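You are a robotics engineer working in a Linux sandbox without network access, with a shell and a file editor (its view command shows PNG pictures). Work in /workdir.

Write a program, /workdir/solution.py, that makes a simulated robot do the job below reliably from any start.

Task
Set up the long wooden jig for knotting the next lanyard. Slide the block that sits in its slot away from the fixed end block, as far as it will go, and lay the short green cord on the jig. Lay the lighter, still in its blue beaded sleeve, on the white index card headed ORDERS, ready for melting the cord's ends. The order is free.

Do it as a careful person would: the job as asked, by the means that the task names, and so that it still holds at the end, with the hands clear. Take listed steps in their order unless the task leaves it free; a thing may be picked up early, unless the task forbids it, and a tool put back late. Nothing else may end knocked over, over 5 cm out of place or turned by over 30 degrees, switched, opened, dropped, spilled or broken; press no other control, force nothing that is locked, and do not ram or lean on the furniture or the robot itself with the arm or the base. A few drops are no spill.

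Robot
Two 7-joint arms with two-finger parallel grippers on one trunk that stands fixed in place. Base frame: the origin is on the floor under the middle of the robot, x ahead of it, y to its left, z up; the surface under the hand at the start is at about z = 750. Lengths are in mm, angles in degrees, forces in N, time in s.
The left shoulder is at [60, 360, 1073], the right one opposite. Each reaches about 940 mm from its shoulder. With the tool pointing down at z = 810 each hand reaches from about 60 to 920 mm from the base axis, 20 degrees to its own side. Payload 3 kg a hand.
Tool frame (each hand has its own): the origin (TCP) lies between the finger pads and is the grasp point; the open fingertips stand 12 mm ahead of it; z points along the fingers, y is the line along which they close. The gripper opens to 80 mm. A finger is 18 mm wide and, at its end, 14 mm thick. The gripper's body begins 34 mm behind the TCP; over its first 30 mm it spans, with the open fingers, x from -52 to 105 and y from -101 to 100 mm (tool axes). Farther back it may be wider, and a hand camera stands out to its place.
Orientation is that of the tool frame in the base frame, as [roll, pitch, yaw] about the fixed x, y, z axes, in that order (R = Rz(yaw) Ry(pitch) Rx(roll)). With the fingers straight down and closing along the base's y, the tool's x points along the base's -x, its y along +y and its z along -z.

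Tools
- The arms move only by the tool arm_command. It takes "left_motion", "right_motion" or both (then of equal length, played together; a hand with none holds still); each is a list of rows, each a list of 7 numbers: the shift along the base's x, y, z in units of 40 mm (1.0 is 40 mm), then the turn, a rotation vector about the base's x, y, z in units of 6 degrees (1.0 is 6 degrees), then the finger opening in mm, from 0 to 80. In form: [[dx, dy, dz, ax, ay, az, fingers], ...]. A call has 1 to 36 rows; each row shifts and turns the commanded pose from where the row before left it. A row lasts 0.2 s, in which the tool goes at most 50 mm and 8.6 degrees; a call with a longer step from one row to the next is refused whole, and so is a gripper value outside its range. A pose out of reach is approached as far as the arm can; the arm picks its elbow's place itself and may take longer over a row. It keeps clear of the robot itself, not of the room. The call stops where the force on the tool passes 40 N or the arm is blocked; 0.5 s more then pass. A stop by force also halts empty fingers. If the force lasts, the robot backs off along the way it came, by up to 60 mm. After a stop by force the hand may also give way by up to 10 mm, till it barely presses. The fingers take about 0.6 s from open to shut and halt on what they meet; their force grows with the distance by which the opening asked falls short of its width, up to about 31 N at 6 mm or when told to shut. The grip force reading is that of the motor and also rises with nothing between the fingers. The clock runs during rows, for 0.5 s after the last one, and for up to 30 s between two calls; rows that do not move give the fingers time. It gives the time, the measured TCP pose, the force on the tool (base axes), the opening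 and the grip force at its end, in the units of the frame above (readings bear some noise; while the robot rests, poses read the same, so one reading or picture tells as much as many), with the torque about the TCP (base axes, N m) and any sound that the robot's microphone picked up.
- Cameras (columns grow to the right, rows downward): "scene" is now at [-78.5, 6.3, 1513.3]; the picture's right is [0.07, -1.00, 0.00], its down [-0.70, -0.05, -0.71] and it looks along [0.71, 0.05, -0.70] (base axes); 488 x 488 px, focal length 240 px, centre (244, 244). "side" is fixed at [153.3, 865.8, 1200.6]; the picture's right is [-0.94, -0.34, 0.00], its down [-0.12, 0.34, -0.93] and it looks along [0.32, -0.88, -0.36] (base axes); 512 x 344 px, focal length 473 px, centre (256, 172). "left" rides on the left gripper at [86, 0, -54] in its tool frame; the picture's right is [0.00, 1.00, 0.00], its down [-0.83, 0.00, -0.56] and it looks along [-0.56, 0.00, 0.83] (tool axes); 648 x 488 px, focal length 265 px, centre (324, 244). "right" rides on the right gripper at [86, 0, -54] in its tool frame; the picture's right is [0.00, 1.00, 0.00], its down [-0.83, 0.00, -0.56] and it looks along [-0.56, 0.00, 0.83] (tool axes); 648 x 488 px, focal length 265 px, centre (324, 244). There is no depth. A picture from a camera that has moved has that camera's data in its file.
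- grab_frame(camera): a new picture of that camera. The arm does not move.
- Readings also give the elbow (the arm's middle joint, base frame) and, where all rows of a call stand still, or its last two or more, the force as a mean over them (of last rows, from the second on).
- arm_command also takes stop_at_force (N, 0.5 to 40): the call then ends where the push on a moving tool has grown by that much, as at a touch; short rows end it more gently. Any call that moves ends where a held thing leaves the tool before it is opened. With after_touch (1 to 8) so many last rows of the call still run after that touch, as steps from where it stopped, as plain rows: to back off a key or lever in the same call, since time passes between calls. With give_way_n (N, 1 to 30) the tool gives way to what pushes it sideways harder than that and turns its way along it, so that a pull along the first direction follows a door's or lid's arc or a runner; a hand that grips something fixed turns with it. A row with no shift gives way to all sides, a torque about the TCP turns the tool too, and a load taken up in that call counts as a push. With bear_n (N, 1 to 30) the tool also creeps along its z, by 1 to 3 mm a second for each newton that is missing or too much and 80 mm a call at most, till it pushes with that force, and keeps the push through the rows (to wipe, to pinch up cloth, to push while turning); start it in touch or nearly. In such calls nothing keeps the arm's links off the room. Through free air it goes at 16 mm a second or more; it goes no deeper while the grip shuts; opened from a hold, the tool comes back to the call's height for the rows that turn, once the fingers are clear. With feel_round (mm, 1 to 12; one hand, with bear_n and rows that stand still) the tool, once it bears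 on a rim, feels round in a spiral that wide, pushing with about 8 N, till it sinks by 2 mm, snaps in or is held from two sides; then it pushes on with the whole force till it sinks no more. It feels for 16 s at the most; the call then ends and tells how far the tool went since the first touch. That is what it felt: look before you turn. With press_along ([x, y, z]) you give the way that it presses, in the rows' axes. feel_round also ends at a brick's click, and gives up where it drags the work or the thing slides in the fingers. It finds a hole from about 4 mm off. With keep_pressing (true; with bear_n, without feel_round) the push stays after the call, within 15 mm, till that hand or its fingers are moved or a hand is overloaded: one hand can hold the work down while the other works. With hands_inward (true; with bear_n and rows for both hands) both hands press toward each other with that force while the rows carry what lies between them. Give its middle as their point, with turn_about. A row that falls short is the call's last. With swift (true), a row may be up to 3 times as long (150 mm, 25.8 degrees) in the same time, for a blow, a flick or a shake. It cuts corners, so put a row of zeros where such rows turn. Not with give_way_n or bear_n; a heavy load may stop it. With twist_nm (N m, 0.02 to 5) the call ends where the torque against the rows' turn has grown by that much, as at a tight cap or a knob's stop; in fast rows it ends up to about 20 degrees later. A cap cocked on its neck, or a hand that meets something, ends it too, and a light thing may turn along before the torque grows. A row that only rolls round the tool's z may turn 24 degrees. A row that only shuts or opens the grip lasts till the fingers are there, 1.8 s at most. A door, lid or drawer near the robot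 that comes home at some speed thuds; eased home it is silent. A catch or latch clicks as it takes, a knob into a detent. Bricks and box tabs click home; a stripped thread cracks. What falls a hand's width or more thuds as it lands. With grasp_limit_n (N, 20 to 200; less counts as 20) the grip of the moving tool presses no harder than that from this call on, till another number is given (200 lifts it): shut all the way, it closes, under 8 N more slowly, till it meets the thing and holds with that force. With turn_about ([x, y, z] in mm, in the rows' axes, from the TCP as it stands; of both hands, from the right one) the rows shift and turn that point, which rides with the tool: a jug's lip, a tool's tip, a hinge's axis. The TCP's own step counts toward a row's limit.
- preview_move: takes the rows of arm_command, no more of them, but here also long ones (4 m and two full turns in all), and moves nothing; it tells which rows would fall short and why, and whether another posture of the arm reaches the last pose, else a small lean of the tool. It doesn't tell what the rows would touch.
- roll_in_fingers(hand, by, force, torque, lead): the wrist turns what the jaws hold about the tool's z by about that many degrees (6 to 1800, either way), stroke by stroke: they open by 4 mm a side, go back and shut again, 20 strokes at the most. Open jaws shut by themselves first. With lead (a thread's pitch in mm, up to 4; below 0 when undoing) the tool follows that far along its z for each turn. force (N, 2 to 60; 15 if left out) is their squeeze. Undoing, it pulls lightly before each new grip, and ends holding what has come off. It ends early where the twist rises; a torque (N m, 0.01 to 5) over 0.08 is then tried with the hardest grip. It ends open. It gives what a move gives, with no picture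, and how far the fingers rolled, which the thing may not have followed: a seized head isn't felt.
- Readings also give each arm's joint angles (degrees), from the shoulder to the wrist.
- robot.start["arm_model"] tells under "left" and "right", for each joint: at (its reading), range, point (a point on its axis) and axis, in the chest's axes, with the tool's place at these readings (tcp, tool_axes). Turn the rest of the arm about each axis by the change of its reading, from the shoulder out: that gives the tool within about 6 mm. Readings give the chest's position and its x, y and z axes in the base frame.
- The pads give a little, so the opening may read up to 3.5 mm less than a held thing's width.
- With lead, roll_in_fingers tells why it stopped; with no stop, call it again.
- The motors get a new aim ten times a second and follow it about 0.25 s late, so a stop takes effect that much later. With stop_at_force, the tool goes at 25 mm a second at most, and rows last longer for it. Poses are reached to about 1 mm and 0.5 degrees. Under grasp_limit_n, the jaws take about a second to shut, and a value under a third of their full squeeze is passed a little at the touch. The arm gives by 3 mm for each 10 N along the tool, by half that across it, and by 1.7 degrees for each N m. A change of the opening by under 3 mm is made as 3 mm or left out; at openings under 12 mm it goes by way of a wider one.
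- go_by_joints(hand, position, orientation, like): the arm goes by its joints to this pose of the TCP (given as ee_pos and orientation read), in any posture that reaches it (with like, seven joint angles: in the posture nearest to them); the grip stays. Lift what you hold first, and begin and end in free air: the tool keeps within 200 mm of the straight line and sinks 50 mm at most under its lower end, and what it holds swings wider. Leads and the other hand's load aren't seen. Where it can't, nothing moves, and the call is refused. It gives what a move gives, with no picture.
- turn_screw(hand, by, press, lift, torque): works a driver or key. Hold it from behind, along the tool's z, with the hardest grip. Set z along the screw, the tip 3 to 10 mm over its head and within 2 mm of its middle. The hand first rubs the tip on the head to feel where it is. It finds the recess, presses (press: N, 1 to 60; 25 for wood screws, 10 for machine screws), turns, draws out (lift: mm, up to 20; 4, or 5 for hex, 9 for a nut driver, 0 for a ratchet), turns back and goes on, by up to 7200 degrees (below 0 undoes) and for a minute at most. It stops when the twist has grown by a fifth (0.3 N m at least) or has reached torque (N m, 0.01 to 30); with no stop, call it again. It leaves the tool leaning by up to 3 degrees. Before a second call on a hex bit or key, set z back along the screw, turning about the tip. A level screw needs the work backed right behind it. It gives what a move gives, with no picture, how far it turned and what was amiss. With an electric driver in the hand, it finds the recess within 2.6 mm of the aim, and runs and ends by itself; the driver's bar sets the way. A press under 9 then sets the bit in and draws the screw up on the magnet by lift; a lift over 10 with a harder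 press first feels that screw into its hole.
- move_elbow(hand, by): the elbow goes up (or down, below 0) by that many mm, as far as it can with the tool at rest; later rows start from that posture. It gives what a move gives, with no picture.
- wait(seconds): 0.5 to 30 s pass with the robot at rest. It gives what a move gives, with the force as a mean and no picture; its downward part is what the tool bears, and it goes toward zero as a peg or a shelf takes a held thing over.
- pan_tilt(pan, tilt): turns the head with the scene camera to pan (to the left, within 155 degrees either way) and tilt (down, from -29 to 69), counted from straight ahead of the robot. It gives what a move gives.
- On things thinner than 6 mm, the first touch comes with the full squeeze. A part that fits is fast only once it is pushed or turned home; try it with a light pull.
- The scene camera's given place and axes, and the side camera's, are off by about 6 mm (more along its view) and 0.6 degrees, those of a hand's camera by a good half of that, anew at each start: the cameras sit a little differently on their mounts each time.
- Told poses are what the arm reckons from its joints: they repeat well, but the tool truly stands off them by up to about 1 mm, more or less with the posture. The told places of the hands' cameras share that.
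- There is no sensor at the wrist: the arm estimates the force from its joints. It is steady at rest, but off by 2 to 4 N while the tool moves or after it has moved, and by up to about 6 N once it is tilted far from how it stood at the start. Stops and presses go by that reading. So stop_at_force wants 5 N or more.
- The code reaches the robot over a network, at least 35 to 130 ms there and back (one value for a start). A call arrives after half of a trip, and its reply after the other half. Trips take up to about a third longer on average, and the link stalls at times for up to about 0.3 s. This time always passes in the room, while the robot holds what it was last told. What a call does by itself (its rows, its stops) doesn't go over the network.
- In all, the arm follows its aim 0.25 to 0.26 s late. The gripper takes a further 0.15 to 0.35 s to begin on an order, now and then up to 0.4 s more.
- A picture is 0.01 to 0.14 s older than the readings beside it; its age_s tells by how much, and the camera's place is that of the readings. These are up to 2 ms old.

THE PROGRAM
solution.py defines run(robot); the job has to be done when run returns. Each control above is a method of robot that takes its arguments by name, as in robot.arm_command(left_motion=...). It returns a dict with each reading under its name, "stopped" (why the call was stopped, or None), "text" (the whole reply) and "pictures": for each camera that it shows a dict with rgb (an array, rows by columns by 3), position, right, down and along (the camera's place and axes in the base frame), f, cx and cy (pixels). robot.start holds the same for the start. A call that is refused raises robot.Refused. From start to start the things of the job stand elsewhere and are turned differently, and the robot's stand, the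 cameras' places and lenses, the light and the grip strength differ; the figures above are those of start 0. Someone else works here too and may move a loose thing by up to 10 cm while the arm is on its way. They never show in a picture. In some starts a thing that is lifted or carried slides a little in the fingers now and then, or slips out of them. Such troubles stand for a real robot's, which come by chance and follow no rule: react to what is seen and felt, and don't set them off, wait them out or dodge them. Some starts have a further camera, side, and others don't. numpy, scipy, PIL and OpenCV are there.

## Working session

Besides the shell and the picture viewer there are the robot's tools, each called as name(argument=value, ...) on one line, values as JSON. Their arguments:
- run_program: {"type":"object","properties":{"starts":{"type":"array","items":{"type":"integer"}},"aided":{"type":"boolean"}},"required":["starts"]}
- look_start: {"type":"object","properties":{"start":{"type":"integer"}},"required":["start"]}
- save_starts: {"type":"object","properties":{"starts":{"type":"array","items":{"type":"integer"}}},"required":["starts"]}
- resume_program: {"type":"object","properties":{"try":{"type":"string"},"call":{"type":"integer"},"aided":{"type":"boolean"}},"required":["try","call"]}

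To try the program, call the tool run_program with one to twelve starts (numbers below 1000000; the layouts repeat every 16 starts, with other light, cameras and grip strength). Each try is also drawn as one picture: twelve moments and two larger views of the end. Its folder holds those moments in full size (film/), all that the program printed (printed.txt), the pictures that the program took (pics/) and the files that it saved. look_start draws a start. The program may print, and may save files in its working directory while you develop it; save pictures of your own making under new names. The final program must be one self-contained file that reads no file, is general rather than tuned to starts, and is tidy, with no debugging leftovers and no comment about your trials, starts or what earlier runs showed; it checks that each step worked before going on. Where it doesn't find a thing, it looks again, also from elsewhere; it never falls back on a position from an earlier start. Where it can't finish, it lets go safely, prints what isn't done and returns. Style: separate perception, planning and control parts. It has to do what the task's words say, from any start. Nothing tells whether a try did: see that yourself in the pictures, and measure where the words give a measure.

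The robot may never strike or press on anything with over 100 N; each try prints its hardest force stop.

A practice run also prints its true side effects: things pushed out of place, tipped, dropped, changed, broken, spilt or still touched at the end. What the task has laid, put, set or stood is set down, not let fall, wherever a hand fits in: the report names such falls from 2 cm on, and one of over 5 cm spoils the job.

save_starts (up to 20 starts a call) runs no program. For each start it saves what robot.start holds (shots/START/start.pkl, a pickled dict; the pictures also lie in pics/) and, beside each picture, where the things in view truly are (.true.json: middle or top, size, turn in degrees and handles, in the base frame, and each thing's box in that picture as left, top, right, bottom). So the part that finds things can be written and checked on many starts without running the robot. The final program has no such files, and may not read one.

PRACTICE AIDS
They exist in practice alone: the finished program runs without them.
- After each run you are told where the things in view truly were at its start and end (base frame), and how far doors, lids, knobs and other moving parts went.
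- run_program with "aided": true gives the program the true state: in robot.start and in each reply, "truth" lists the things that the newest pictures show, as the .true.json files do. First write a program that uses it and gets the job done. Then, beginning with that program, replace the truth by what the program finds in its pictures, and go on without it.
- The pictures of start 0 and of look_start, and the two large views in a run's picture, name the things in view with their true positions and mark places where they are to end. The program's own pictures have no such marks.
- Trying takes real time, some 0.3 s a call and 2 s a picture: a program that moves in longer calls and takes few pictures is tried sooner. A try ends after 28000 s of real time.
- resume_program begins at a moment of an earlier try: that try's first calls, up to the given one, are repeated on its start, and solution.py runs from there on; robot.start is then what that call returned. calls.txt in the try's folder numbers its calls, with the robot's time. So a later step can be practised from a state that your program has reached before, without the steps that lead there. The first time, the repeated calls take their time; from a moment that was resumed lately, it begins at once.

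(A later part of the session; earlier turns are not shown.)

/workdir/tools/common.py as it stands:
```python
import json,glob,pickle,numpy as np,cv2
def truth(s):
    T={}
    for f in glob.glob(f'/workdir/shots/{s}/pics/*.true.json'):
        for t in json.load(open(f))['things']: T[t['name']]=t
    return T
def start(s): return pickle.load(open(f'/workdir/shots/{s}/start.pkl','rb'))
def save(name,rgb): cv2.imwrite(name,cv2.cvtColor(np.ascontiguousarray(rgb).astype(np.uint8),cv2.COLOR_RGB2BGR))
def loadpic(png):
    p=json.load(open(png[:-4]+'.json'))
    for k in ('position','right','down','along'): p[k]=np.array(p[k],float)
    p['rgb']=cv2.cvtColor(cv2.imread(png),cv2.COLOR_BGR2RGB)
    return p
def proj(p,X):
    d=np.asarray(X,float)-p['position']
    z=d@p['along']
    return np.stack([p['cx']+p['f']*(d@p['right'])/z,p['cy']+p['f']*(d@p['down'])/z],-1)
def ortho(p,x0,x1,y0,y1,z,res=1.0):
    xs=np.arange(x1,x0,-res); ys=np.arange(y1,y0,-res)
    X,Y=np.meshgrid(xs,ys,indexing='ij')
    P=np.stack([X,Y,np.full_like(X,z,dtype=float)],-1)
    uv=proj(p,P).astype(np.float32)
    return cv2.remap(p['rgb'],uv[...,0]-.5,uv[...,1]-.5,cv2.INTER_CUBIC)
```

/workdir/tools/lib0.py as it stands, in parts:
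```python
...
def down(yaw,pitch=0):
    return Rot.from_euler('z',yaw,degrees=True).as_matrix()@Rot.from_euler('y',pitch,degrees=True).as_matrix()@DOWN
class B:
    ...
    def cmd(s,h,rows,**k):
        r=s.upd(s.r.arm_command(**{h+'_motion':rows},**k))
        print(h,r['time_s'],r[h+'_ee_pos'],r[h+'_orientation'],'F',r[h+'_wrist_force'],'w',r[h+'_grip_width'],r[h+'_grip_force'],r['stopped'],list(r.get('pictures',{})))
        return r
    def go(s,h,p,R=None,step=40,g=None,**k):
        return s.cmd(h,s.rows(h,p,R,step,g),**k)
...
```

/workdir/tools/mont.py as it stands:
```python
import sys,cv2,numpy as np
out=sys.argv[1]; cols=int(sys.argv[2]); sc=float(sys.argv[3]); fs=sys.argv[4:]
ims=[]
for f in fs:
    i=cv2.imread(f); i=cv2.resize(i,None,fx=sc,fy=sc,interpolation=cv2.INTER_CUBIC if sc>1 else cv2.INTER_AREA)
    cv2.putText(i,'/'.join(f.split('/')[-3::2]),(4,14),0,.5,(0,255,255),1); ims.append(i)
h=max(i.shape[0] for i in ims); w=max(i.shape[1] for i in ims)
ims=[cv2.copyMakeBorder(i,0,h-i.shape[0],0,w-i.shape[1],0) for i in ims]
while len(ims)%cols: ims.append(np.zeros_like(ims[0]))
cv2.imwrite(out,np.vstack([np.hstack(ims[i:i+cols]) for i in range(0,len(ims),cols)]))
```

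View /tmp/a.png

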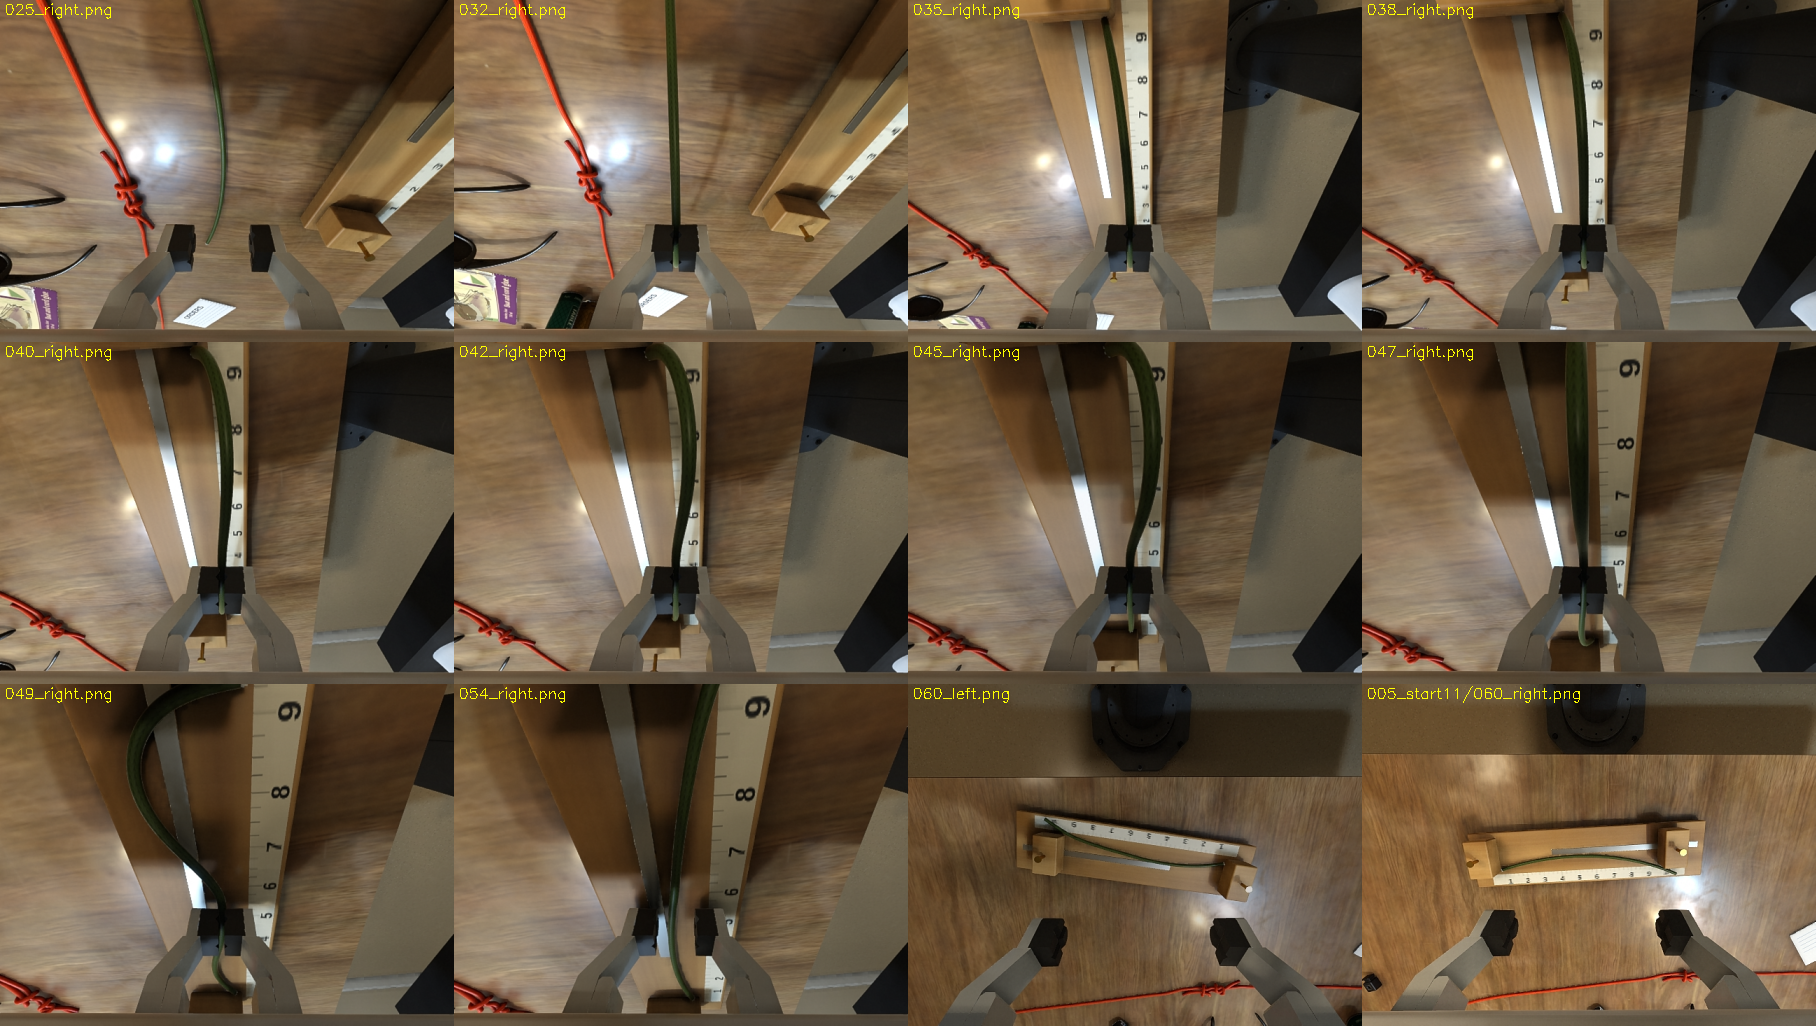

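```bash
cd /workdir; cat tools/lib0.py | sed 's/^        print(h,r/        if 0: print(h,r/' > solution.py; cat >> solution.py <<'E'
def run(robot):
    b=B(robot); log=[]
    def pic(h):
        p=b.pic(h); log.append(dict(hand=h,pic=p,st={k:v for k,v in b.st.items() if k not in('pictures','truth')},truth=dict(b.T)))
    b.go('right',[470,-130,1010],down(0,10)); b.go('left',[500,240,1010],down(0,10))
    pic('right'); pic('left')
    b.go('left',[420,420,1010],down(0,0))
    b.go('right',[640,-60,980],down(15,0)); pic('right')
    j=b.T['bracelet jig']; c=np.array(j['centre'],float); yaw=(j['yaw']%180)
    R=down(yaw-90,22); al=R@np.array([-0.5635,0,0.826])
    b.go('right',c-al*260-R@np.array([86,0,-54]),R); pic('right')
    U=np.array([np.cos(np.radians(yaw)),np.sin(np.radians(yaw)),0])
    b.go('right',c-142*U+[0,0,90],down(yaw,-12)); pic('right')
    b.go('right',c+[0,0,110],down(yaw,0)); pic('right')
    b.go('right',[420,-400,1000],down(0))
    k=np.array(b.T['index card']['centre'],float)
    b.go('left',k+[-20,0,100],down(-10,0)); pic('left')
    g=np.array(b.T['paracord offcut']['centre'],float)
    b.go('left',g+[0,45,130],down(-85,0)); pic('left')
    import pickle; pickle.dump(log,open('log.pkl','wb'))
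E
```

```text
(no output)
```

run_program(starts=[16,18,19,23,25,29,30,31], aided=true)

```text
start 16: the program ran to its end; ended at 21 s after 18 calls; force stops 0; side effects: none; picture: runs/006_start16/film.png
truly, at the start (base frame, mm): index card middle [641.0, 308.0, 751.0], turned 121.0 degrees; sliding block middle [463.0, -86.0, 780.0], slid to 0.0 (shut 0.0, open 102.0); paracord offcut middle [632.0, 49.0, 752.0]; bracelet jig middle [466.0, -72.0, 780.0], turned -136.0 degrees; paracord middle [730.0, 353.0, 753.0]; shaker lid middle [777.0, 435.0, 831.0], turned -52.0 degrees; shaker lid middle [806.0, 398.0, 831.0], turned -70.0 degrees; salt dial middle [807.0, 398.0, 830.0], turned to 0.0 degrees (shut 0.0, open 90.0); pepper shaker middle [777.0, 435.0, 791.0], turned -52.0 degrees; salt shaker middle [806.0, 398.0, 791.0], turned -70.0 degrees; paracord middle [753.0, -115.0, 753.0]; left sunglasses arm middle [846.0, 226.0, 773.0], turned to -0.0 degrees (shut 0.0, open 82.0)
truly, at the end (base frame, mm): lighter middle [829.0, -47.0, 758.0], turned 130.0 degrees; index card middle [641.0, 308.0, 751.0], turned 121.0 degrees; sliding block middle [463.0, -86.0, 780.0], slid to 0.0 (shut 0.0, open 102.0); paracord offcut middle [632.0, 49.0, 752.0]; bracelet jig middle [466.0, -72.0, 780.0], turned -136.0 degrees; right sunglasses arm middle [861.0, 106.0, 773.0], turned to 0.0 degrees (shut 0.0, open 90.0); beaded sleeve middle [825.0, -51.0, 758.0], turned 130.0 degrees; paracord middle [753.0, -115.0, 753.0]; gas lever middle [848.0, -21.0, 758.0], slid to -0.0 (shut 0.0, open 3.0); left sunglasses arm middle [846.0, 226.0, 773.0], turned to -0.0 degrees (shut 0.0, open 82.0); spark wheel middle [855.0, -22.0,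 758.0], turned to 0.0 degrees (shut 0.0, open 360.0); paracord middle [730.0, 353.0, 753.0]; sunglasses middle [920.0, 176.0, 771.0], turned -82.0 degrees; shaker lid middle [806.0, 398.0, 831.0], turned -70.0 degrees; sports drink bottle middle [983.0, 33.0, 852.0], turned -110.0 degrees; salt shaker middle [806.0, 398.0, 791.0], turned -70.0 degrees
truly, parts that move: sliding block slides from 0 (shut) to 102 (open) mm: 0 at the start, 0 to 0 on the way, 0 at the end; salt dial turns from 0 (shut) to 90 (open) degrees: 0 at the start, 0 to 0 on the way, 0 at the end; left sunglasses arm turns from 0 (shut) to 82 (open) degrees: -0 at the start, -0 to -0 on the way, -0 at the end; pepper dial turns from 0 (shut) to 90 (open) degrees: 90 at the start, 90 to 90 on the way, 90 at the end; right sunglasses arm turns from 0 (shut) to 90 (open) degrees: 0 at the start, 0 to 0 on the way, 0 at the end; gas lever slides from 0 (shut) to 3 (open) mm: -0 at the start, -0 to -0 on the way, -0 at the end; spark wheel turns from 0 (shut) to 360 (open) degrees: 0 at the start, 0 to 0 on the way, 0 at the end

start 18: the program ran to its end; ended at 20 s after 18 calls; force stops 0; side effects: none; picture: runs/006_start18/film.png
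truly, at the start (base frame, mm): lighter middle [779.0, -97.0, 758.0], turned 130.0 degrees; index card middle [570.0, 343.0, 751.0], turned -136.0 degrees; sliding block middle [419.0, -91.0, 780.0], slid to 0.0 (shut 0.0, open 102.0); paracord offcut middle [582.0, -1.0, 752.0]; bracelet jig middle [418.0, -106.0, 780.0], turned 55.0 degrees; paracord middle [703.0, -165.0, 753.0]; candle lid middle [850.0, -250.0, 791.0], turned -90.0 degrees; beaded sleeve middle [775.0, -101.0, 758.0], turned 130.0 degrees; candle tin middle [850.0, -250.0, 771.0], turned -90.0 degrees; bead middle [850.0, -355.0, 755.0], turned -90.0 degrees; black plunger middle [674.0, -522.0, 756.0], slid to -0.0 (shut 0.0, open 4.0); cord lock middle [685.0, -519.0, 756.0], turned -75.0 degrees; shaker lid middle [727.0, 385.0, 831.0], turned -52.0 degrees; pepper dial middle [726.0, 386.0, 830.0], turned to 90.0 degrees (shut 0.0, open 90.0); paracord middle [680.0, 303.0, 753.0]; shaker lid middle [756.0, 348.0, 831.0], turned -70.0 degrees
truly, at the end (base frame, mm): lighter middle [779.0, -97.0, 758.0], turned 130.0 degrees; index card middle [570.0, 343.0, 751.0], turned -136.0 degrees; sliding block middle [419.0, -91.0, 780.0], slid to 0.0 (shut 0.0, open 102.0); paracord offcut middle [582.0, -1.0, 752.0]; bracelet jig middle [418.0, -106.0, 780.0], turned 55.0 degrees; paracord offcut middle [616.0, 676.0, 752.0]; green plunger middle [745.0, 812.0, 756.0], slid to -0.0 (shut 0.0, open 4.0); cord lock middle [755.0, 808.0, 756.0], turned -115.0 degrees; glue tube middle [926.0, 601.0, 762.0], turned -12.0 degrees; pepper dial middle [726.0, 386.0, 830.0], turned to 90.0 degrees (shut 0.0, open 90.0); shaker lid middle [727.0, 385.0, 831.0], turned -52.0 degrees; pepper shaker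 middle [727.0, 385.0, 791.0], turned -52.0 degrees; glue cap middle [910.0, 526.0, 773.0], turned -12.0 degrees; black plunger middle [674.0, -522.0, 756.0], slid to -0.0 (shut 0.0, open 4.0); cord lock middle [685.0, -519.0, 756.0], turned -75.0 degrees; shaker lid middle [756.0, 348.0, 831.0], turned -70.0 degrees
truly, parts that move: sliding block slides from 0 (shut) to 102 (open) mm: 0 at the start, 0 to 0 on the way, 0 at the end; black plunger slides from 0 (shut) to 4 (open) mm: -0 at the start, -0 to -0 on the way, -0 at the end; pepper dial turns from 0 (shut) to 90 (open) degrees: 90 at the start, 90 to 90 on the way, 90 at the end; salt dial turns from 0 (shut) to 90 (open) degrees: 0 at the start, 0 to 0 on the way, 0 at the end; left sunglasses arm turns from 0 (shut) to 82 (open) degrees: -0 at the start, -0 to -0 on the way, -0 at the end; right sunglasses arm turns from 0 (shut) to 90 (open) degrees: 0 at the start, 0 to 0 on the way, 0 at the end; green plunger slides from 0 (shut) to 4 (open) mm: -0 at the start, -0 to -0 on the way, -0 at the end

start 19: the program ran to its end; ended at 23 s after 18 calls; force stops 0; side effects: none; picture: runs/006_start19/film.png
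truly, at the start (base frame, mm): index card middle [621.0, 354.0, 751.0], turned -40.0 degrees; sliding block middle [392.0, 140.0, 780.0], slid to 0.0 (shut 0.0, open 102.0); paracord offcut middle [632.0, 99.0, 752.0]; bracelet jig middle [399.0, 127.0, 780.0], turned 86.0 degrees; paracord middle [753.0, -65.0, 753.0]; beaded sleeve middle [825.0, -1.0, 758.0], turned 130.0 degrees; candle lid middle [900.0, -150.0, 791.0], turned -90.0 degrees; shaker lid middle [776.0, 486.0, 831.0], turned -52.0 degrees; candle tin middle [900.0, -150.0, 771.0], turned -90.0 degrees; pepper dial middle [776.0, 486.0, 830.0], turned to 90.0 degrees (shut 0.0, open 90.0); paracord middle [730.0, 403.0, 753.0]; shaker lid middle [806.0, 448.0, 831.0], turned -70.0 degrees; salt dial middle [807.0, 448.0, 830.0], turned to 0.0 degrees (shut 0.0, open 90.0); pepper shaker middle [776.0, 486.0, 791.0], turned -52.0 degrees; bead middle [900.0, -255.0, 755.0], turned -90.0 degrees; black plunger middle [724.0, -421.0, 756.0], slid to -0.0 (shut 0.0, open 4.0)
truly, at the end (base frame, mm): index card middle [621.0, 354.0, 751.0], turned -40.0 degrees; sliding block middle [392.0, 140.0, 780.0], slid to 0.0 (shut 0.0, open 102.0); paracord offcut middle [632.0, 99.0, 752.0]; bracelet jig middle [399.0, 127.0, 780.0], turned 86.0 degrees; paracord offcut middle [666.0, 776.0, 752.0]; green plunger middle [795.0, 912.0, 756.0], slid to -0.0 (shut 0.0, open 4.0); cord lock middle [804.0, 908.0, 756.0], turned -115.0 degrees; glue tube middle [976.0, 701.0, 762.0], turned -12.0 degrees; pepper dial middle [776.0, 486.0, 830.0], turned to 90.0 degrees (shut 0.0, open 90.0); shaker lid middle [776.0, 486.0, 831.0], turned -52.0 degrees; pepper shaker middle [776.0, 486.0, 791.0], turned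 -52.0 degrees; glue cap middle [960.0, 626.0, 773.0], turned -12.0 degrees; black plunger middle [724.0, -421.0, 756.0], slid to -0.0 (shut 0.0, open 4.0); cord lock middle [735.0, -419.0, 756.0], turned -75.0 degrees; shaker lid middle [806.0, 448.0, 831.0], turned -70.0 degrees; salt shaker middle [806.0, 448.0, 791.0], turned -70.0 degrees
truly, parts that move: sliding block slides from 0 (shut) to 102 (open) mm: 0 at the start, 0 to 0 on the way, 0 at the end; pepper dial turns from 0 (shut) to 90 (open) degrees: 90 at the start, 90 to 90 on the way, 90 at the end; salt dial turns from 0 (shut) to 90 (open) degrees: 0 at the start, 0 to 0 on the way, 0 at the end; black plunger slides from 0 (shut) to 4 (open) mm: -0 at the start, -0 to -0 on the way, -0 at the end; left sunglasses arm turns from 0 (shut) to 82 (open) degrees: -0 at the start, -0 to -0 on the way, -0 at the end; right sunglasses arm turns from 0 (shut) to 90 (open) degrees: 0 at the start, 0 to 0 on the way, 0 at the end; glasses case lid turns from 0 (shut) to 100 (open) degrees: -0 at the start, -0 to -0 on the way, -0 at the end; green plunger slides from 0 (shut) to 4 (open) mm: -0 at the start, -0 to -0 on the way, -0 at the end

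start 23: the program ran to its end; ended at 21 s after 18 calls; force stops 0; side effects: none; picture: runs/006_start23/film.png
truly, at the start (base frame, mm): lighter middle [729.0, -147.0, 758.0], turned 130.0 degrees; index card middle [524.0, 294.0, 751.0], turned 6.0 degrees; sliding block middle [296.0, -72.0, 780.0], slid to 0.0 (shut 0.0, open 102.0); paracord offcut middle [532.0, -51.0, 752.0]; bracelet jig middle [305.0, -84.0, 780.0], turned 95.0 degrees; paracord middle [653.0, -215.0, 753.0]; shaker lid middle [706.0, 298.0, 831.0], turned -70.0 degrees; salt dial middle [707.0, 298.0, 830.0], turned to 0.0 degrees (shut 0.0, open 90.0); shaker lid middle [677.0, 335.0, 831.0], turned -52.0 degrees; pepper dial middle [676.0, 336.0, 830.0], turned to 90.0 degrees (shut 0.0, open 90.0); beaded sleeve middle [725.0, -151.0, 758.0], turned 130.0 degrees; paracord middle [630.0, 253.0, 753.0]; salt shaker middle [706.0, 298.0, 791.0], turned -70.0 degrees; pepper shaker middle [677.0, 335.0, 791.0], turned -52.0 degrees; candle lid middle [800.0, -300.0, 791.0], turned -90.0 degrees; left sunglasses arm middle [746.0, 126.0, 773.0], turned to -0.0 degrees (shut 0.0, open 82.0)
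truly, at the end (base frame, mm): index card middle [524.0, 294.0, 751.0], turned 6.0 degrees; sliding block middle [296.0, -72.0, 780.0], slid to 0.0 (shut 0.0, open 102.0); paracord offcut middle [532.0, -51.0, 752.0]; bracelet jig middle [305.0, -84.0, 780.0], turned 95.0 degrees; paracord offcut middle [566.0, 626.0, 752.0]; green plunger middle [695.0, 762.0, 756.0], slid to -0.0 (shut 0.0, open 4.0); cord lock middle [705.0, 758.0, 756.0], turned -115.0 degrees; glue tube middle [876.0, 551.0, 762.0], turned -12.0 degrees; pepper dial middle [676.0, 336.0, 830.0], turned to 90.0 degrees (shut 0.0, open 90.0); shaker lid middle [677.0, 335.0, 831.0], turned -52.0 degrees; black plunger middle [624.0, -572.0, 756.0], slid to -0.0 (shut 0.0, open 4.0); pepper shaker middle [677.0, 335.0, 791.0], turned -52.0 degrees; cord lock middle [635.0, -569.0, 756.0], turned -75.0 degrees; glue cap middle [860.0, 476.0, 773.0], turned -12.0 degrees; paracord middle [653.0, -215.0, 753.0]; shaker lid middle [706.0, 298.0, 831.0], turned -70.0 degrees
truly, parts that move: sliding block slides from 0 (shut) to 102 (open) mm: 0 at the start, 0 to 0 on the way, 0 at the end; salt dial turns from 0 (shut) to 90 (open) degrees: 0 at the start, 0 to 0 on the way, 0 at the end; pepper dial turns from 0 (shut) to 90 (open) degrees: 90 at the start, 90 to 90 on the way, 90 at the end; left sunglasses arm turns from 0 (shut) to 82 (open) degrees: -0 at the start, -0 to -0 on the way, -0 at the end; right sunglasses arm turns from 0 (shut) to 90 (open) degrees: 0 at the start, 0 to 0 on the way, 0 at the end; spark wheel turns from 0 (shut) to 360 (open) degrees: 0 at the start, 0 to 0 on the way, 0 at the end; green plunger slides from 0 (shut) to 4 (open) mm: -0 at the start, -0 to -0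 on the way, -0 at the end; black plunger slides from 0 (shut) to 4 (open) mm: -0 at the start, -0 to -0 on the way, -0 at the end

start 25: the program ran to its end; ended at 21 s after 18 calls; force stops 0; side effects: none; picture: runs/006_start25/film.png
truly, at the start (base frame, mm): lighter middle [829.0, -47.0, 758.0], turned 130.0 degrees; index card middle [627.0, 362.0, 751.0], turned 6.0 degrees; sliding block middle [505.0, 6.0, 780.0], slid to 0.0 (shut 0.0, open 102.0); paracord offcut middle [632.0, 49.0, 752.0]; bracelet jig middle [500.0, 20.0, 780.0], turned -101.0 degrees; paracord middle [753.0, -115.0, 753.0]; beaded sleeve middle [825.0, -51.0, 758.0], turned 130.0 degrees; paracord middle [730.0, 353.0, 753.0]; candle lid middle [900.0, -200.0, 791.0], turned -90.0 degrees; shaker lid middle [776.0, 436.0, 831.0], turned -52.0 degrees; pepper dial middle [776.0, 436.0, 830.0], turned to 90.0 degrees (shut 0.0, open 90.0); shaker lid middle [806.0, 398.0, 831.0], turned -70.0 degrees; salt dial middle [807.0, 398.0, 830.0], turned to 0.0 degrees (shut 0.0, open 90.0); candle tin middle [900.0, -200.0, 771.0], turned -90.0 degrees; pepper shaker middle [776.0, 436.0, 791.0], turned -52.0 degrees; salt shaker middle [806.0, 398.0, 791.0], turned -70.0 degrees
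truly, at the end (base frame, mm): lighter middle [829.0, -47.0, 758.0], turned 130.0 degrees; index card middle [627.0, 362.0, 751.0], turned 6.0 degrees; sliding block middle [505.0, 6.0, 780.0], slid to 0.0 (shut 0.0, open 102.0); paracord offcut middle [632.0, 49.0, 752.0]; bracelet jig middle [500.0, 20.0, 780.0], turned -101.0 degrees; paracord offcut middle [666.0, 726.0, 752.0]; green plunger middle [795.0, 862.0, 756.0], slid to -0.0 (shut 0.0, open 4.0); cord lock middle [804.0, 858.0, 756.0], turned -115.0 degrees; glue tube middle [976.0, 651.0, 762.0], turned -12.0 degrees; pepper dial middle [776.0, 436.0, 830.0], turned to 90.0 degrees (shut 0.0, open 90.0); shaker lid middle [776.0, 436.0, 831.0], turned -52.0 degrees; pepper shaker middle [776.0, 436.0, 791.0], turned -52.0 degrees; glue cap middle [960.0, 576.0, 773.0], turned -12.0 degrees; black plunger middle [724.0, -471.0, 756.0], slid to -0.0 (shut 0.0, open 4.0); shaker lid middle [806.0, 398.0, 831.0], turned -70.0 degrees; salt dial middle [807.0, 398.0, 830.0], turned to 0.0 degrees (shut 0.0, open 90.0)
truly, parts that move: sliding block slides from 0 (shut) to 102 (open) mm: 0 at the start, 0 to 0 on the way, 0 at the end; pepper dial turns from 0 (shut) to 90 (open) degrees: 90 at the start, 90 to 90 on the way, 90 at the end; salt dial turns from 0 (shut) to 90 (open) degrees: 0 at the start, 0 to 0 on the way, 0 at the end; left sunglasses arm turns from 0 (shut) to 82 (open) degrees: -0 at the start, -0 to -0 on the way, -0 at the end; right sunglasses arm turns from 0 (shut) to 90 (open) degrees: 0 at the start, 0 to 0 on the way, 0 at the end; glasses case lid turns from 0 (shut) to 100 (open) degrees: -0 at the start, -0 to -0 on the way, -0 at the end; green plunger slides from 0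 (shut) to 4 (open) mm: -0 at the start, -0 to -0 on the way, -0 at the end; black plunger slides from 0 (shut) to 4 (open) mm: -0 at the start, -0 to -0 on the way, -0 at the end

start 29: the program ran to its end; ended at 21 s after 18 calls; force stops 0; side effects: none; picture: runs/006_start29/film.png
truly, at the start (base frame, mm): index card middle [573.0, 240.0, 751.0], turned 136.0 degrees; sliding block middle [381.0, -74.0, 780.0], slid to 0.0 (shut 0.0, open 102.0); paracord offcut middle [582.0, -1.0, 752.0]; bracelet jig middle [394.0, -81.0, 780.0], turned 120.0 degrees; paracord middle [703.0, -165.0, 753.0]; shaker lid middle [727.0, 385.0, 831.0], turned -52.0 degrees; pepper dial middle [726.0, 386.0, 830.0], turned to 90.0 degrees (shut 0.0, open 90.0); paracord middle [680.0, 303.0, 753.0]; beaded sleeve middle [775.0, -101.0, 758.0], turned 130.0 degrees; shaker lid middle [756.0, 348.0, 831.0], turned -70.0 degrees; salt dial middle [757.0, 348.0, 830.0], turned to 0.0 degrees (shut 0.0, open 90.0); candle lid middle [850.0, -250.0, 791.0], turned -90.0 degrees; pepper shaker middle [727.0, 385.0, 791.0], turned -52.0 degrees; salt shaker middle [756.0, 348.0, 791.0], turned -70.0 degrees; candle tin middle [850.0, -250.0, 771.0], turned -90.0 degrees; bottle cap middle [933.0, -17.0, 950.0], turned -110.0 degrees
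truly, at the end (base frame, mm): lighter middle [779.0, -97.0, 758.0], turned 130.0 degrees; index card middle [573.0, 240.0, 751.0], turned 136.0 degrees; sliding block middle [381.0, -74.0, 780.0], slid to 0.0 (shut 0.0, open 102.0); paracord offcut middle [582.0, -1.0, 752.0]; bracelet jig middle [394.0, -81.0, 780.0], turned 120.0 degrees; right sunglasses arm middle [811.0, 56.0, 773.0], turned to 0.0 degrees (shut 0.0, open 90.0); beaded sleeve middle [775.0, -101.0, 758.0], turned 130.0 degrees; paracord middle [703.0, -165.0, 753.0]; gas lever middle [798.0, -71.0, 758.0], slid to -0.0 (shut 0.0, open 3.0); left sunglasses arm middle [796.0, 176.0, 773.0], turned to -0.0 degrees (shut 0.0, open 82.0); spark wheel middle [805.0, -72.0, 758.0], turned to 0.0 degrees (shut 0.0, open 360.0); paracord middle [680.0, 303.0, 753.0]; sunglasses middle [870.0, 126.0, 771.0], turned -82.0 degrees; sports drink bottle middle [933.0, -17.0, 852.0], turned -110.0 degrees; salt shaker middle [756.0, 348.0, 791.0], turned -70.0 degrees; bottle cap middle [933.0, -17.0, 950.0], turned -110.0 degrees
truly, parts that move: sliding block slides from 0 (shut) to 102 (open) mm: 0 at the start, 0 to 0 on the way, 0 at the end; pepper dial turns from 0 (shut) to 90 (open) degrees: 90 at the start, 90 to 90 on the way, 90 at the end; salt dial turns from 0 (shut) to 90 (open) degrees: 0 at the start, 0 to 0 on the way, 0 at the end; left sunglasses arm turns from 0 (shut) to 82 (open) degrees: -0 at the start, -0 to -0 on the way, -0 at the end; right sunglasses arm turns from 0 (shut) to 90 (open) degrees: 0 at the start, 0 to 0 on the way, 0 at the end; gas lever slides from 0 (shut) to 3 (open) mm: -0 at the start, -0 to -0 on the way, -0 at the end; spark wheel turns from 0 (shut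) to 360 (open) degrees: 0 at the start, 0 to 0 on the way, 0 at the end

start 30: the program ran to its end; ended at 23 s after 18 calls; force stops 0; side effects: none; picture: runs/006_start30/film.png
truly, at the start (base frame, mm): lighter middle [829.0, -47.0, 758.0], turned 130.0 degrees; index card middle [633.0, 334.0, 751.0], turned -20.0 degrees; sliding block middle [487.0, 51.0, 780.0], slid to 0.0 (shut 0.0, open 102.0); paracord offcut middle [632.0, 49.0, 752.0]; bracelet jig middle [481.0, 65.0, 780.0], turned -99.0 degrees; paracord middle [730.0, 353.0, 753.0]; shaker lid middle [777.0, 435.0, 831.0], turned -52.0 degrees; pepper dial middle [776.0, 436.0, 830.0], turned to 90.0 degrees (shut 0.0, open 90.0); shaker lid middle [806.0, 398.0, 831.0], turned -70.0 degrees; salt dial middle [807.0, 398.0, 830.0], turned to 0.0 degrees (shut 0.0, open 90.0); pepper shaker middle [777.0, 435.0, 791.0], turned -52.0 degrees; salt shaker middle [806.0, 398.0, 791.0], turned -70.0 degrees; black plunger middle [724.0, -472.0, 756.0], slid to -0.0 (shut 0.0, open 4.0); left sunglasses arm middle [846.0, 226.0, 773.0], turned to -0.0 degrees (shut 0.0, open 82.0); cord lock middle [735.0, -469.0, 756.0], turned -75.0 degrees
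truly, at the end (base frame, mm): lighter middle [829.0, -47.0, 758.0], turned 130.0 degrees; index card middle [633.0, 334.0, 751.0], turned -20.0 degrees; sliding block middle [487.0, 51.0, 780.0], slid to 0.0 (shut 0.0, open 102.0); paracord offcut middle [632.0, 49.0, 752.0]; bracelet jig middle [481.0, 65.0, 780.0], turned -99.0 degrees; right sunglasses arm middle [861.0, 106.0, 773.0], turned to 0.0 degrees (shut 0.0, open 90.0); beaded sleeve middle [825.0, -51.0, 758.0], turned 130.0 degrees; gas lever middle [848.0, -21.0, 758.0], slid to -0.0 (shut 0.0, open 3.0); paracord middle [753.0, -115.0, 753.0]; left sunglasses arm middle [846.0, 226.0, 773.0], turned to -0.0 degrees (shut 0.0, open 82.0); spark wheel middle [855.0, -22.0, 758.0], turned to 0.0 degrees (shut 0.0, open 360.0); paracord middle [730.0, 353.0, 753.0]; sunglasses middle [920.0, 176.0, 771.0], turned -82.0 degrees; shaker lid middle [806.0, 398.0, 831.0], turned -70.0 degrees; salt dial middle [807.0, 398.0, 830.0], turned to 0.0 degrees (shut 0.0, open 90.0); sports drink bottle middle [983.0, 33.0, 852.0], turned -110.0 degrees
truly, parts that move: sliding block slides from 0 (shut) to 102 (open) mm: 0 at the start, 0 to 0 on the way, 0 at the end; pepper dial turns from 0 (shut) to 90 (open) degrees: 90 at the start, 90 to 90 on the way, 90 at the end; salt dial turns from 0 (shut) to 90 (open) degrees: 0 at the start, 0 to 0 on the way, 0 at the end; black plunger slides from 0 (shut) to 4 (open) mm: -0 at the start, -0 to -0 on the way, -0 at the end; left sunglasses arm turns from 0 (shut) to 82 (open) degrees: -0 at the start, -0 to -0 on the way, -0 at the end; right sunglasses arm turns from 0 (shut) to 90 (open) degrees: 0 at the start, 0 to 0 on the way, 0 at the end; gas lever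 slides from 0 (shut) to 3 (open) mm: -0 at the start, -0 to -0 on the way, -0 at the end; spark wheel turns from 0 (shut) to 360 (open) degrees: 0 at the start, 0 to 0 on the way, 0 at the end

start 31: the program ran to its end; ended at 22 s after 18 calls; force stops 0; side effects: none; picture: runs/006_start31/film.png
truly, at the start (base frame, mm): lighter middle [829.0, -97.0, 758.0], turned 130.0 degrees; index card middle [656.0, 330.0, 751.0], turned 94.0 degrees; sliding block middle [401.0, 89.0, 780.0], slid to 0.0 (shut 0.0, open 102.0); paracord offcut middle [632.0, -1.0, 752.0]; bracelet jig middle [393.0, 102.0, 780.0], turned -91.0 degrees; paracord middle [753.0, -165.0, 753.0]; beaded sleeve middle [825.0, -101.0, 758.0], turned 130.0 degrees; shaker lid middle [777.0, 385.0, 831.0], turned -52.0 degrees; pepper dial middle [776.0, 386.0, 830.0], turned to 90.0 degrees (shut 0.0, open 90.0); candle lid middle [900.0, -250.0, 791.0], turned -90.0 degrees; paracord middle [730.0, 303.0, 753.0]; shaker lid middle [806.0, 348.0, 831.0], turned -70.0 degrees; salt dial middle [807.0, 348.0, 830.0], turned to 0.0 degrees (shut 0.0, open 90.0); bottle cap middle [983.0, -17.0, 950.0], turned -110.0 degrees; pepper shaker middle [777.0, 385.0, 791.0], turned -52.0 degrees; candle tin middle [900.0, -250.0, 771.0], turned -90.0 degrees
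truly, at the end (base frame, mm): lighter middle [829.0, -97.0, 758.0], turned 130.0 degrees; index card middle [656.0, 330.0, 751.0], turned 94.0 degrees; sliding block middle [401.0, 89.0, 780.0], slid to 0.0 (shut 0.0, open 102.0); paracord offcut middle [632.0, -1.0, 752.0]; bracelet jig middle [393.0, 102.0, 780.0], turned -91.0 degrees; paracord offcut middle [666.0, 676.0, 752.0]; green plunger middle [795.0, 812.0, 756.0], slid to -0.0 (shut 0.0, open 4.0); cord lock middle [805.0, 808.0, 756.0], turned -115.0 degrees; glue tube middle [976.0, 601.0, 762.0], turned -12.0 degrees; pepper dial middle [776.0, 386.0, 830.0], turned to 90.0 degrees (shut 0.0, open 90.0); shaker lid middle [777.0, 385.0, 831.0], turned -52.0 degrees; pepper shaker middle [777.0, 385.0, 791.0], turned -52.0 degrees; glue cap middle [960.0, 526.0, 773.0], turned -12.0 degrees; shaker lid middle [806.0, 348.0, 831.0], turned -70.0 degrees; salt dial middle [807.0, 348.0, 830.0], turned to 0.0 degrees (shut 0.0, open 90.0); black plunger middle [724.0, -522.0, 756.0], slid to -0.0 (shut 0.0, open 4.0)
truly, parts that move: sliding block slides from 0 (shut) to 102 (open) mm: 0 at the start, 0 to 0 on the way, 0 at the end; pepper dial turns from 0 (shut) to 90 (open) degrees: 90 at the start, 90 to 90 on the way, 90 at the end; salt dial turns from 0 (shut) to 90 (open) degrees: 0 at the start, 0 to 0 on the way, 0 at the end; left sunglasses arm turns from 0 (shut) to 82 (open) degrees: -0 at the start, -0 to -0 on the way, -0 at the end; right sunglasses arm turns from 0 (shut) to 90 (open) degrees: 0 at the start, 0 to 0 on the way, 0 at the end; glasses case lid turns from 0 (shut) to 100 (open) degrees: -0 at the start, -0 to -0 on the way, -0 at the end; green plunger slides from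 0 (shut) to 4 (open) mm: -0 at the start, -0 to -0 on the way, -0 at the end; black plunger slides from 0 (shut) to 4 (open) mm: -0 at the start, -0 to -0 on the way, -0 at the end
```

save_starts(starts=[32,33,34,35,36,37,38,39,40,41,42,43,44,45,46,47,48,49,50,51])

```text
shots/32: start.pkl, pics/000_scene.true.json, pics/000_right.true.json, pics/000_left.true.json, pics/000_side.true.json
shots/33: start.pkl, pics/000_scene.true.json, pics/000_right.true.json, pics/000_left.true.json, pics/000_side.true.json
shots/34: start.pkl, pics/000_scene.true.json, pics/000_right.true.json, pics/000_left.true.json, pics/000_side.true.json
shots/35: start.pkl, pics/000_scene.true.json, pics/000_right.true.json, pics/000_left.true.json, pics/000_side.true.json
shots/36: start.pkl, pics/000_scene.true.json, pics/000_right.true.json, pics/000_left.true.json, pics/000_side.true.json
shots/37: start.pkl, pics/000_scene.true.json, pics/000_right.true.json, pics/000_left.true.json, pics/000_side.true.json
shots/38: start.pkl, pics/000_scene.true.json, pics/000_right.true.json, pics/000_left.true.json, pics/000_side.true.json
shots/39: start.pkl, pics/000_scene.true.json, pics/000_right.true.json, pics/000_left.true.json, pics/000_side.true.json
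shots/40: start.pkl, pics/000_scene.true.json, pics/000_right.true.json, pics/000_left.true.json, pics/000_side.true.json
shots/41: start.pkl, pics/000_scene.true.json, pics/000_right.true.json, pics/000_left.true.json, pics/000_side.true.json
shots/42: start.pkl, pics/000_scene.true.json, pics/000_right.true.json, pics/000_left.true.json, pics/000_side.true.json
shots/43: start.pkl, pics/000_scene.true.json, pics/000_right.true.json, pics/000_left.true.json, pics/000_side.true.json
shots/44: start.pkl, pics/000_scene.true.json, pics/000_right.true.json, pics/000_left.true.json, pics/000_side.true.json
shots/45: start.pkl, pics/000_scene.true.json, pics/000_right.true.json, pics/000_left.true.json, pics/000_side.true.json
shots/46: start.pkl, pics/000_scene.true.json, pics/000_right.true.json, pics/000_left.true.json, pics/000_side.true.json
shots/47: start.pkl, pics/000_scene.true.json, pics/000_right.true.json, pics/000_left.true.json, pics/000_side.true.json
shots/48: start.pkl, pics/000_scene.true.json, pics/000_right.true.json, pics/000_left.true.json, pics/000_side.true.json
shots/49: start.pkl, pics/000_scene.true.json, pics/000_right.true.json, pics/000_left.true.json, pics/000_side.true.json
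shots/50: start.pkl, pics/000_scene.true.json, pics/000_right.true.json, pics/000_left.true.json, pics/000_side.true.json
shots/51: start.pkl, pics/000_scene.true.json, pics/000_right.true.json, pics/000_left.true.json, pics/000_side.true.json
```

```bash
cd /workdir/runs; ls 006_start16 006_start16/pics | tr '\n' ' '; python3 ../tools/mont.py /tmp/a.png 4 0.7 $(ls 006_start16/pics/*.png | tail -8) $(ls 006_start23/pics/*.png | tail -8 | head -4) $(ls 006_start31/pics/*.png | tail -8 | head -4)
```

```text
006_start16: calls.txt film film.png log.pkl pics printed.txt solution.py  006_start16/pics: 000_left.json 000_left.png 000_right.json 000_right.png 000_scene.json 000_scene.png 000_side.json 000_side.png 003_right.json 003_right.png 004_left.json 004_left.png 008_right.json 008_right.png 010_right.json 010_right.png 013_right.json 013_right.png 015_right.json 015_right.png 019_left.json 019_left.png 021_left.json 021_left.png 
```

View /tmp/a.png

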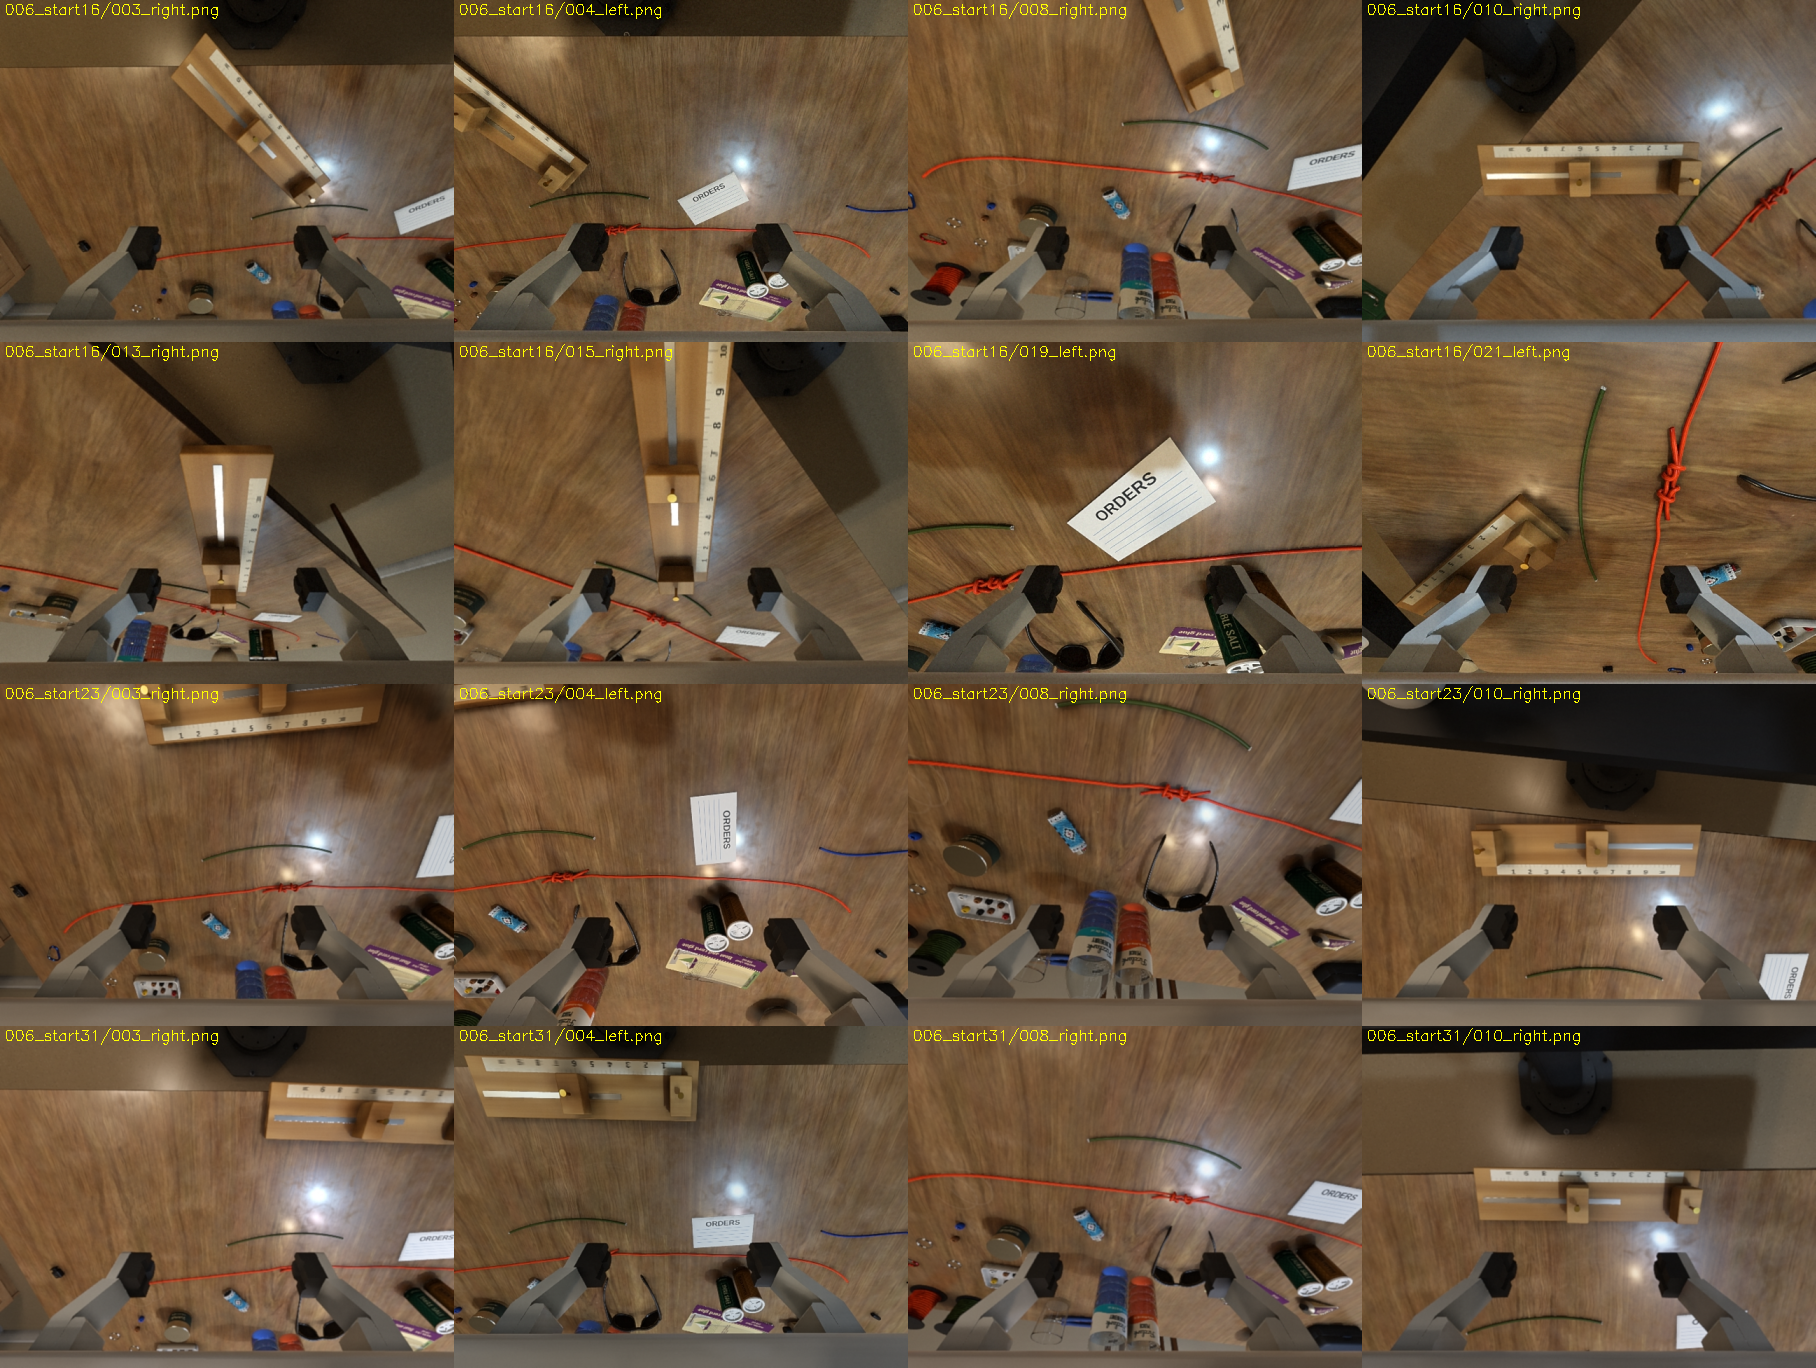

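```bash
cd /workdir/tools; python3 -c "
from common import *
ims=[]
for f in ('006_start16/pics/010_right','006_start23/pics/004_left'):
    p=loadpic('/workdir/runs/'+f+'.png'); im=p['rgb'][300:,100:560].astype(float); im=(255*(im/255)**.7).astype(np.uint8)
    im=cv2.resize(im,None,fx=4,fy=4,interpolation=cv2.INTER_CUBIC)
    for x in range(100,560,20): cv2.line(im,((x-100)*4,0),((x-100)*4,8),(0,255,255)); cv2.putText(im,str(x),((x-100)*4-10,22),0,.45,(0,255,255))
    for y in range(300,488,10): cv2.line(im,(900,(y-300)*4),(915,(y-300)*4),(0,255,255)); cv2.putText(im,str(y),(920,(y-300)*4+4),0,.45,(0,255,255))
    ims.append(im)
save('/tmp/a.png',np.vstack(ims))"
```

```text
(no output)
```

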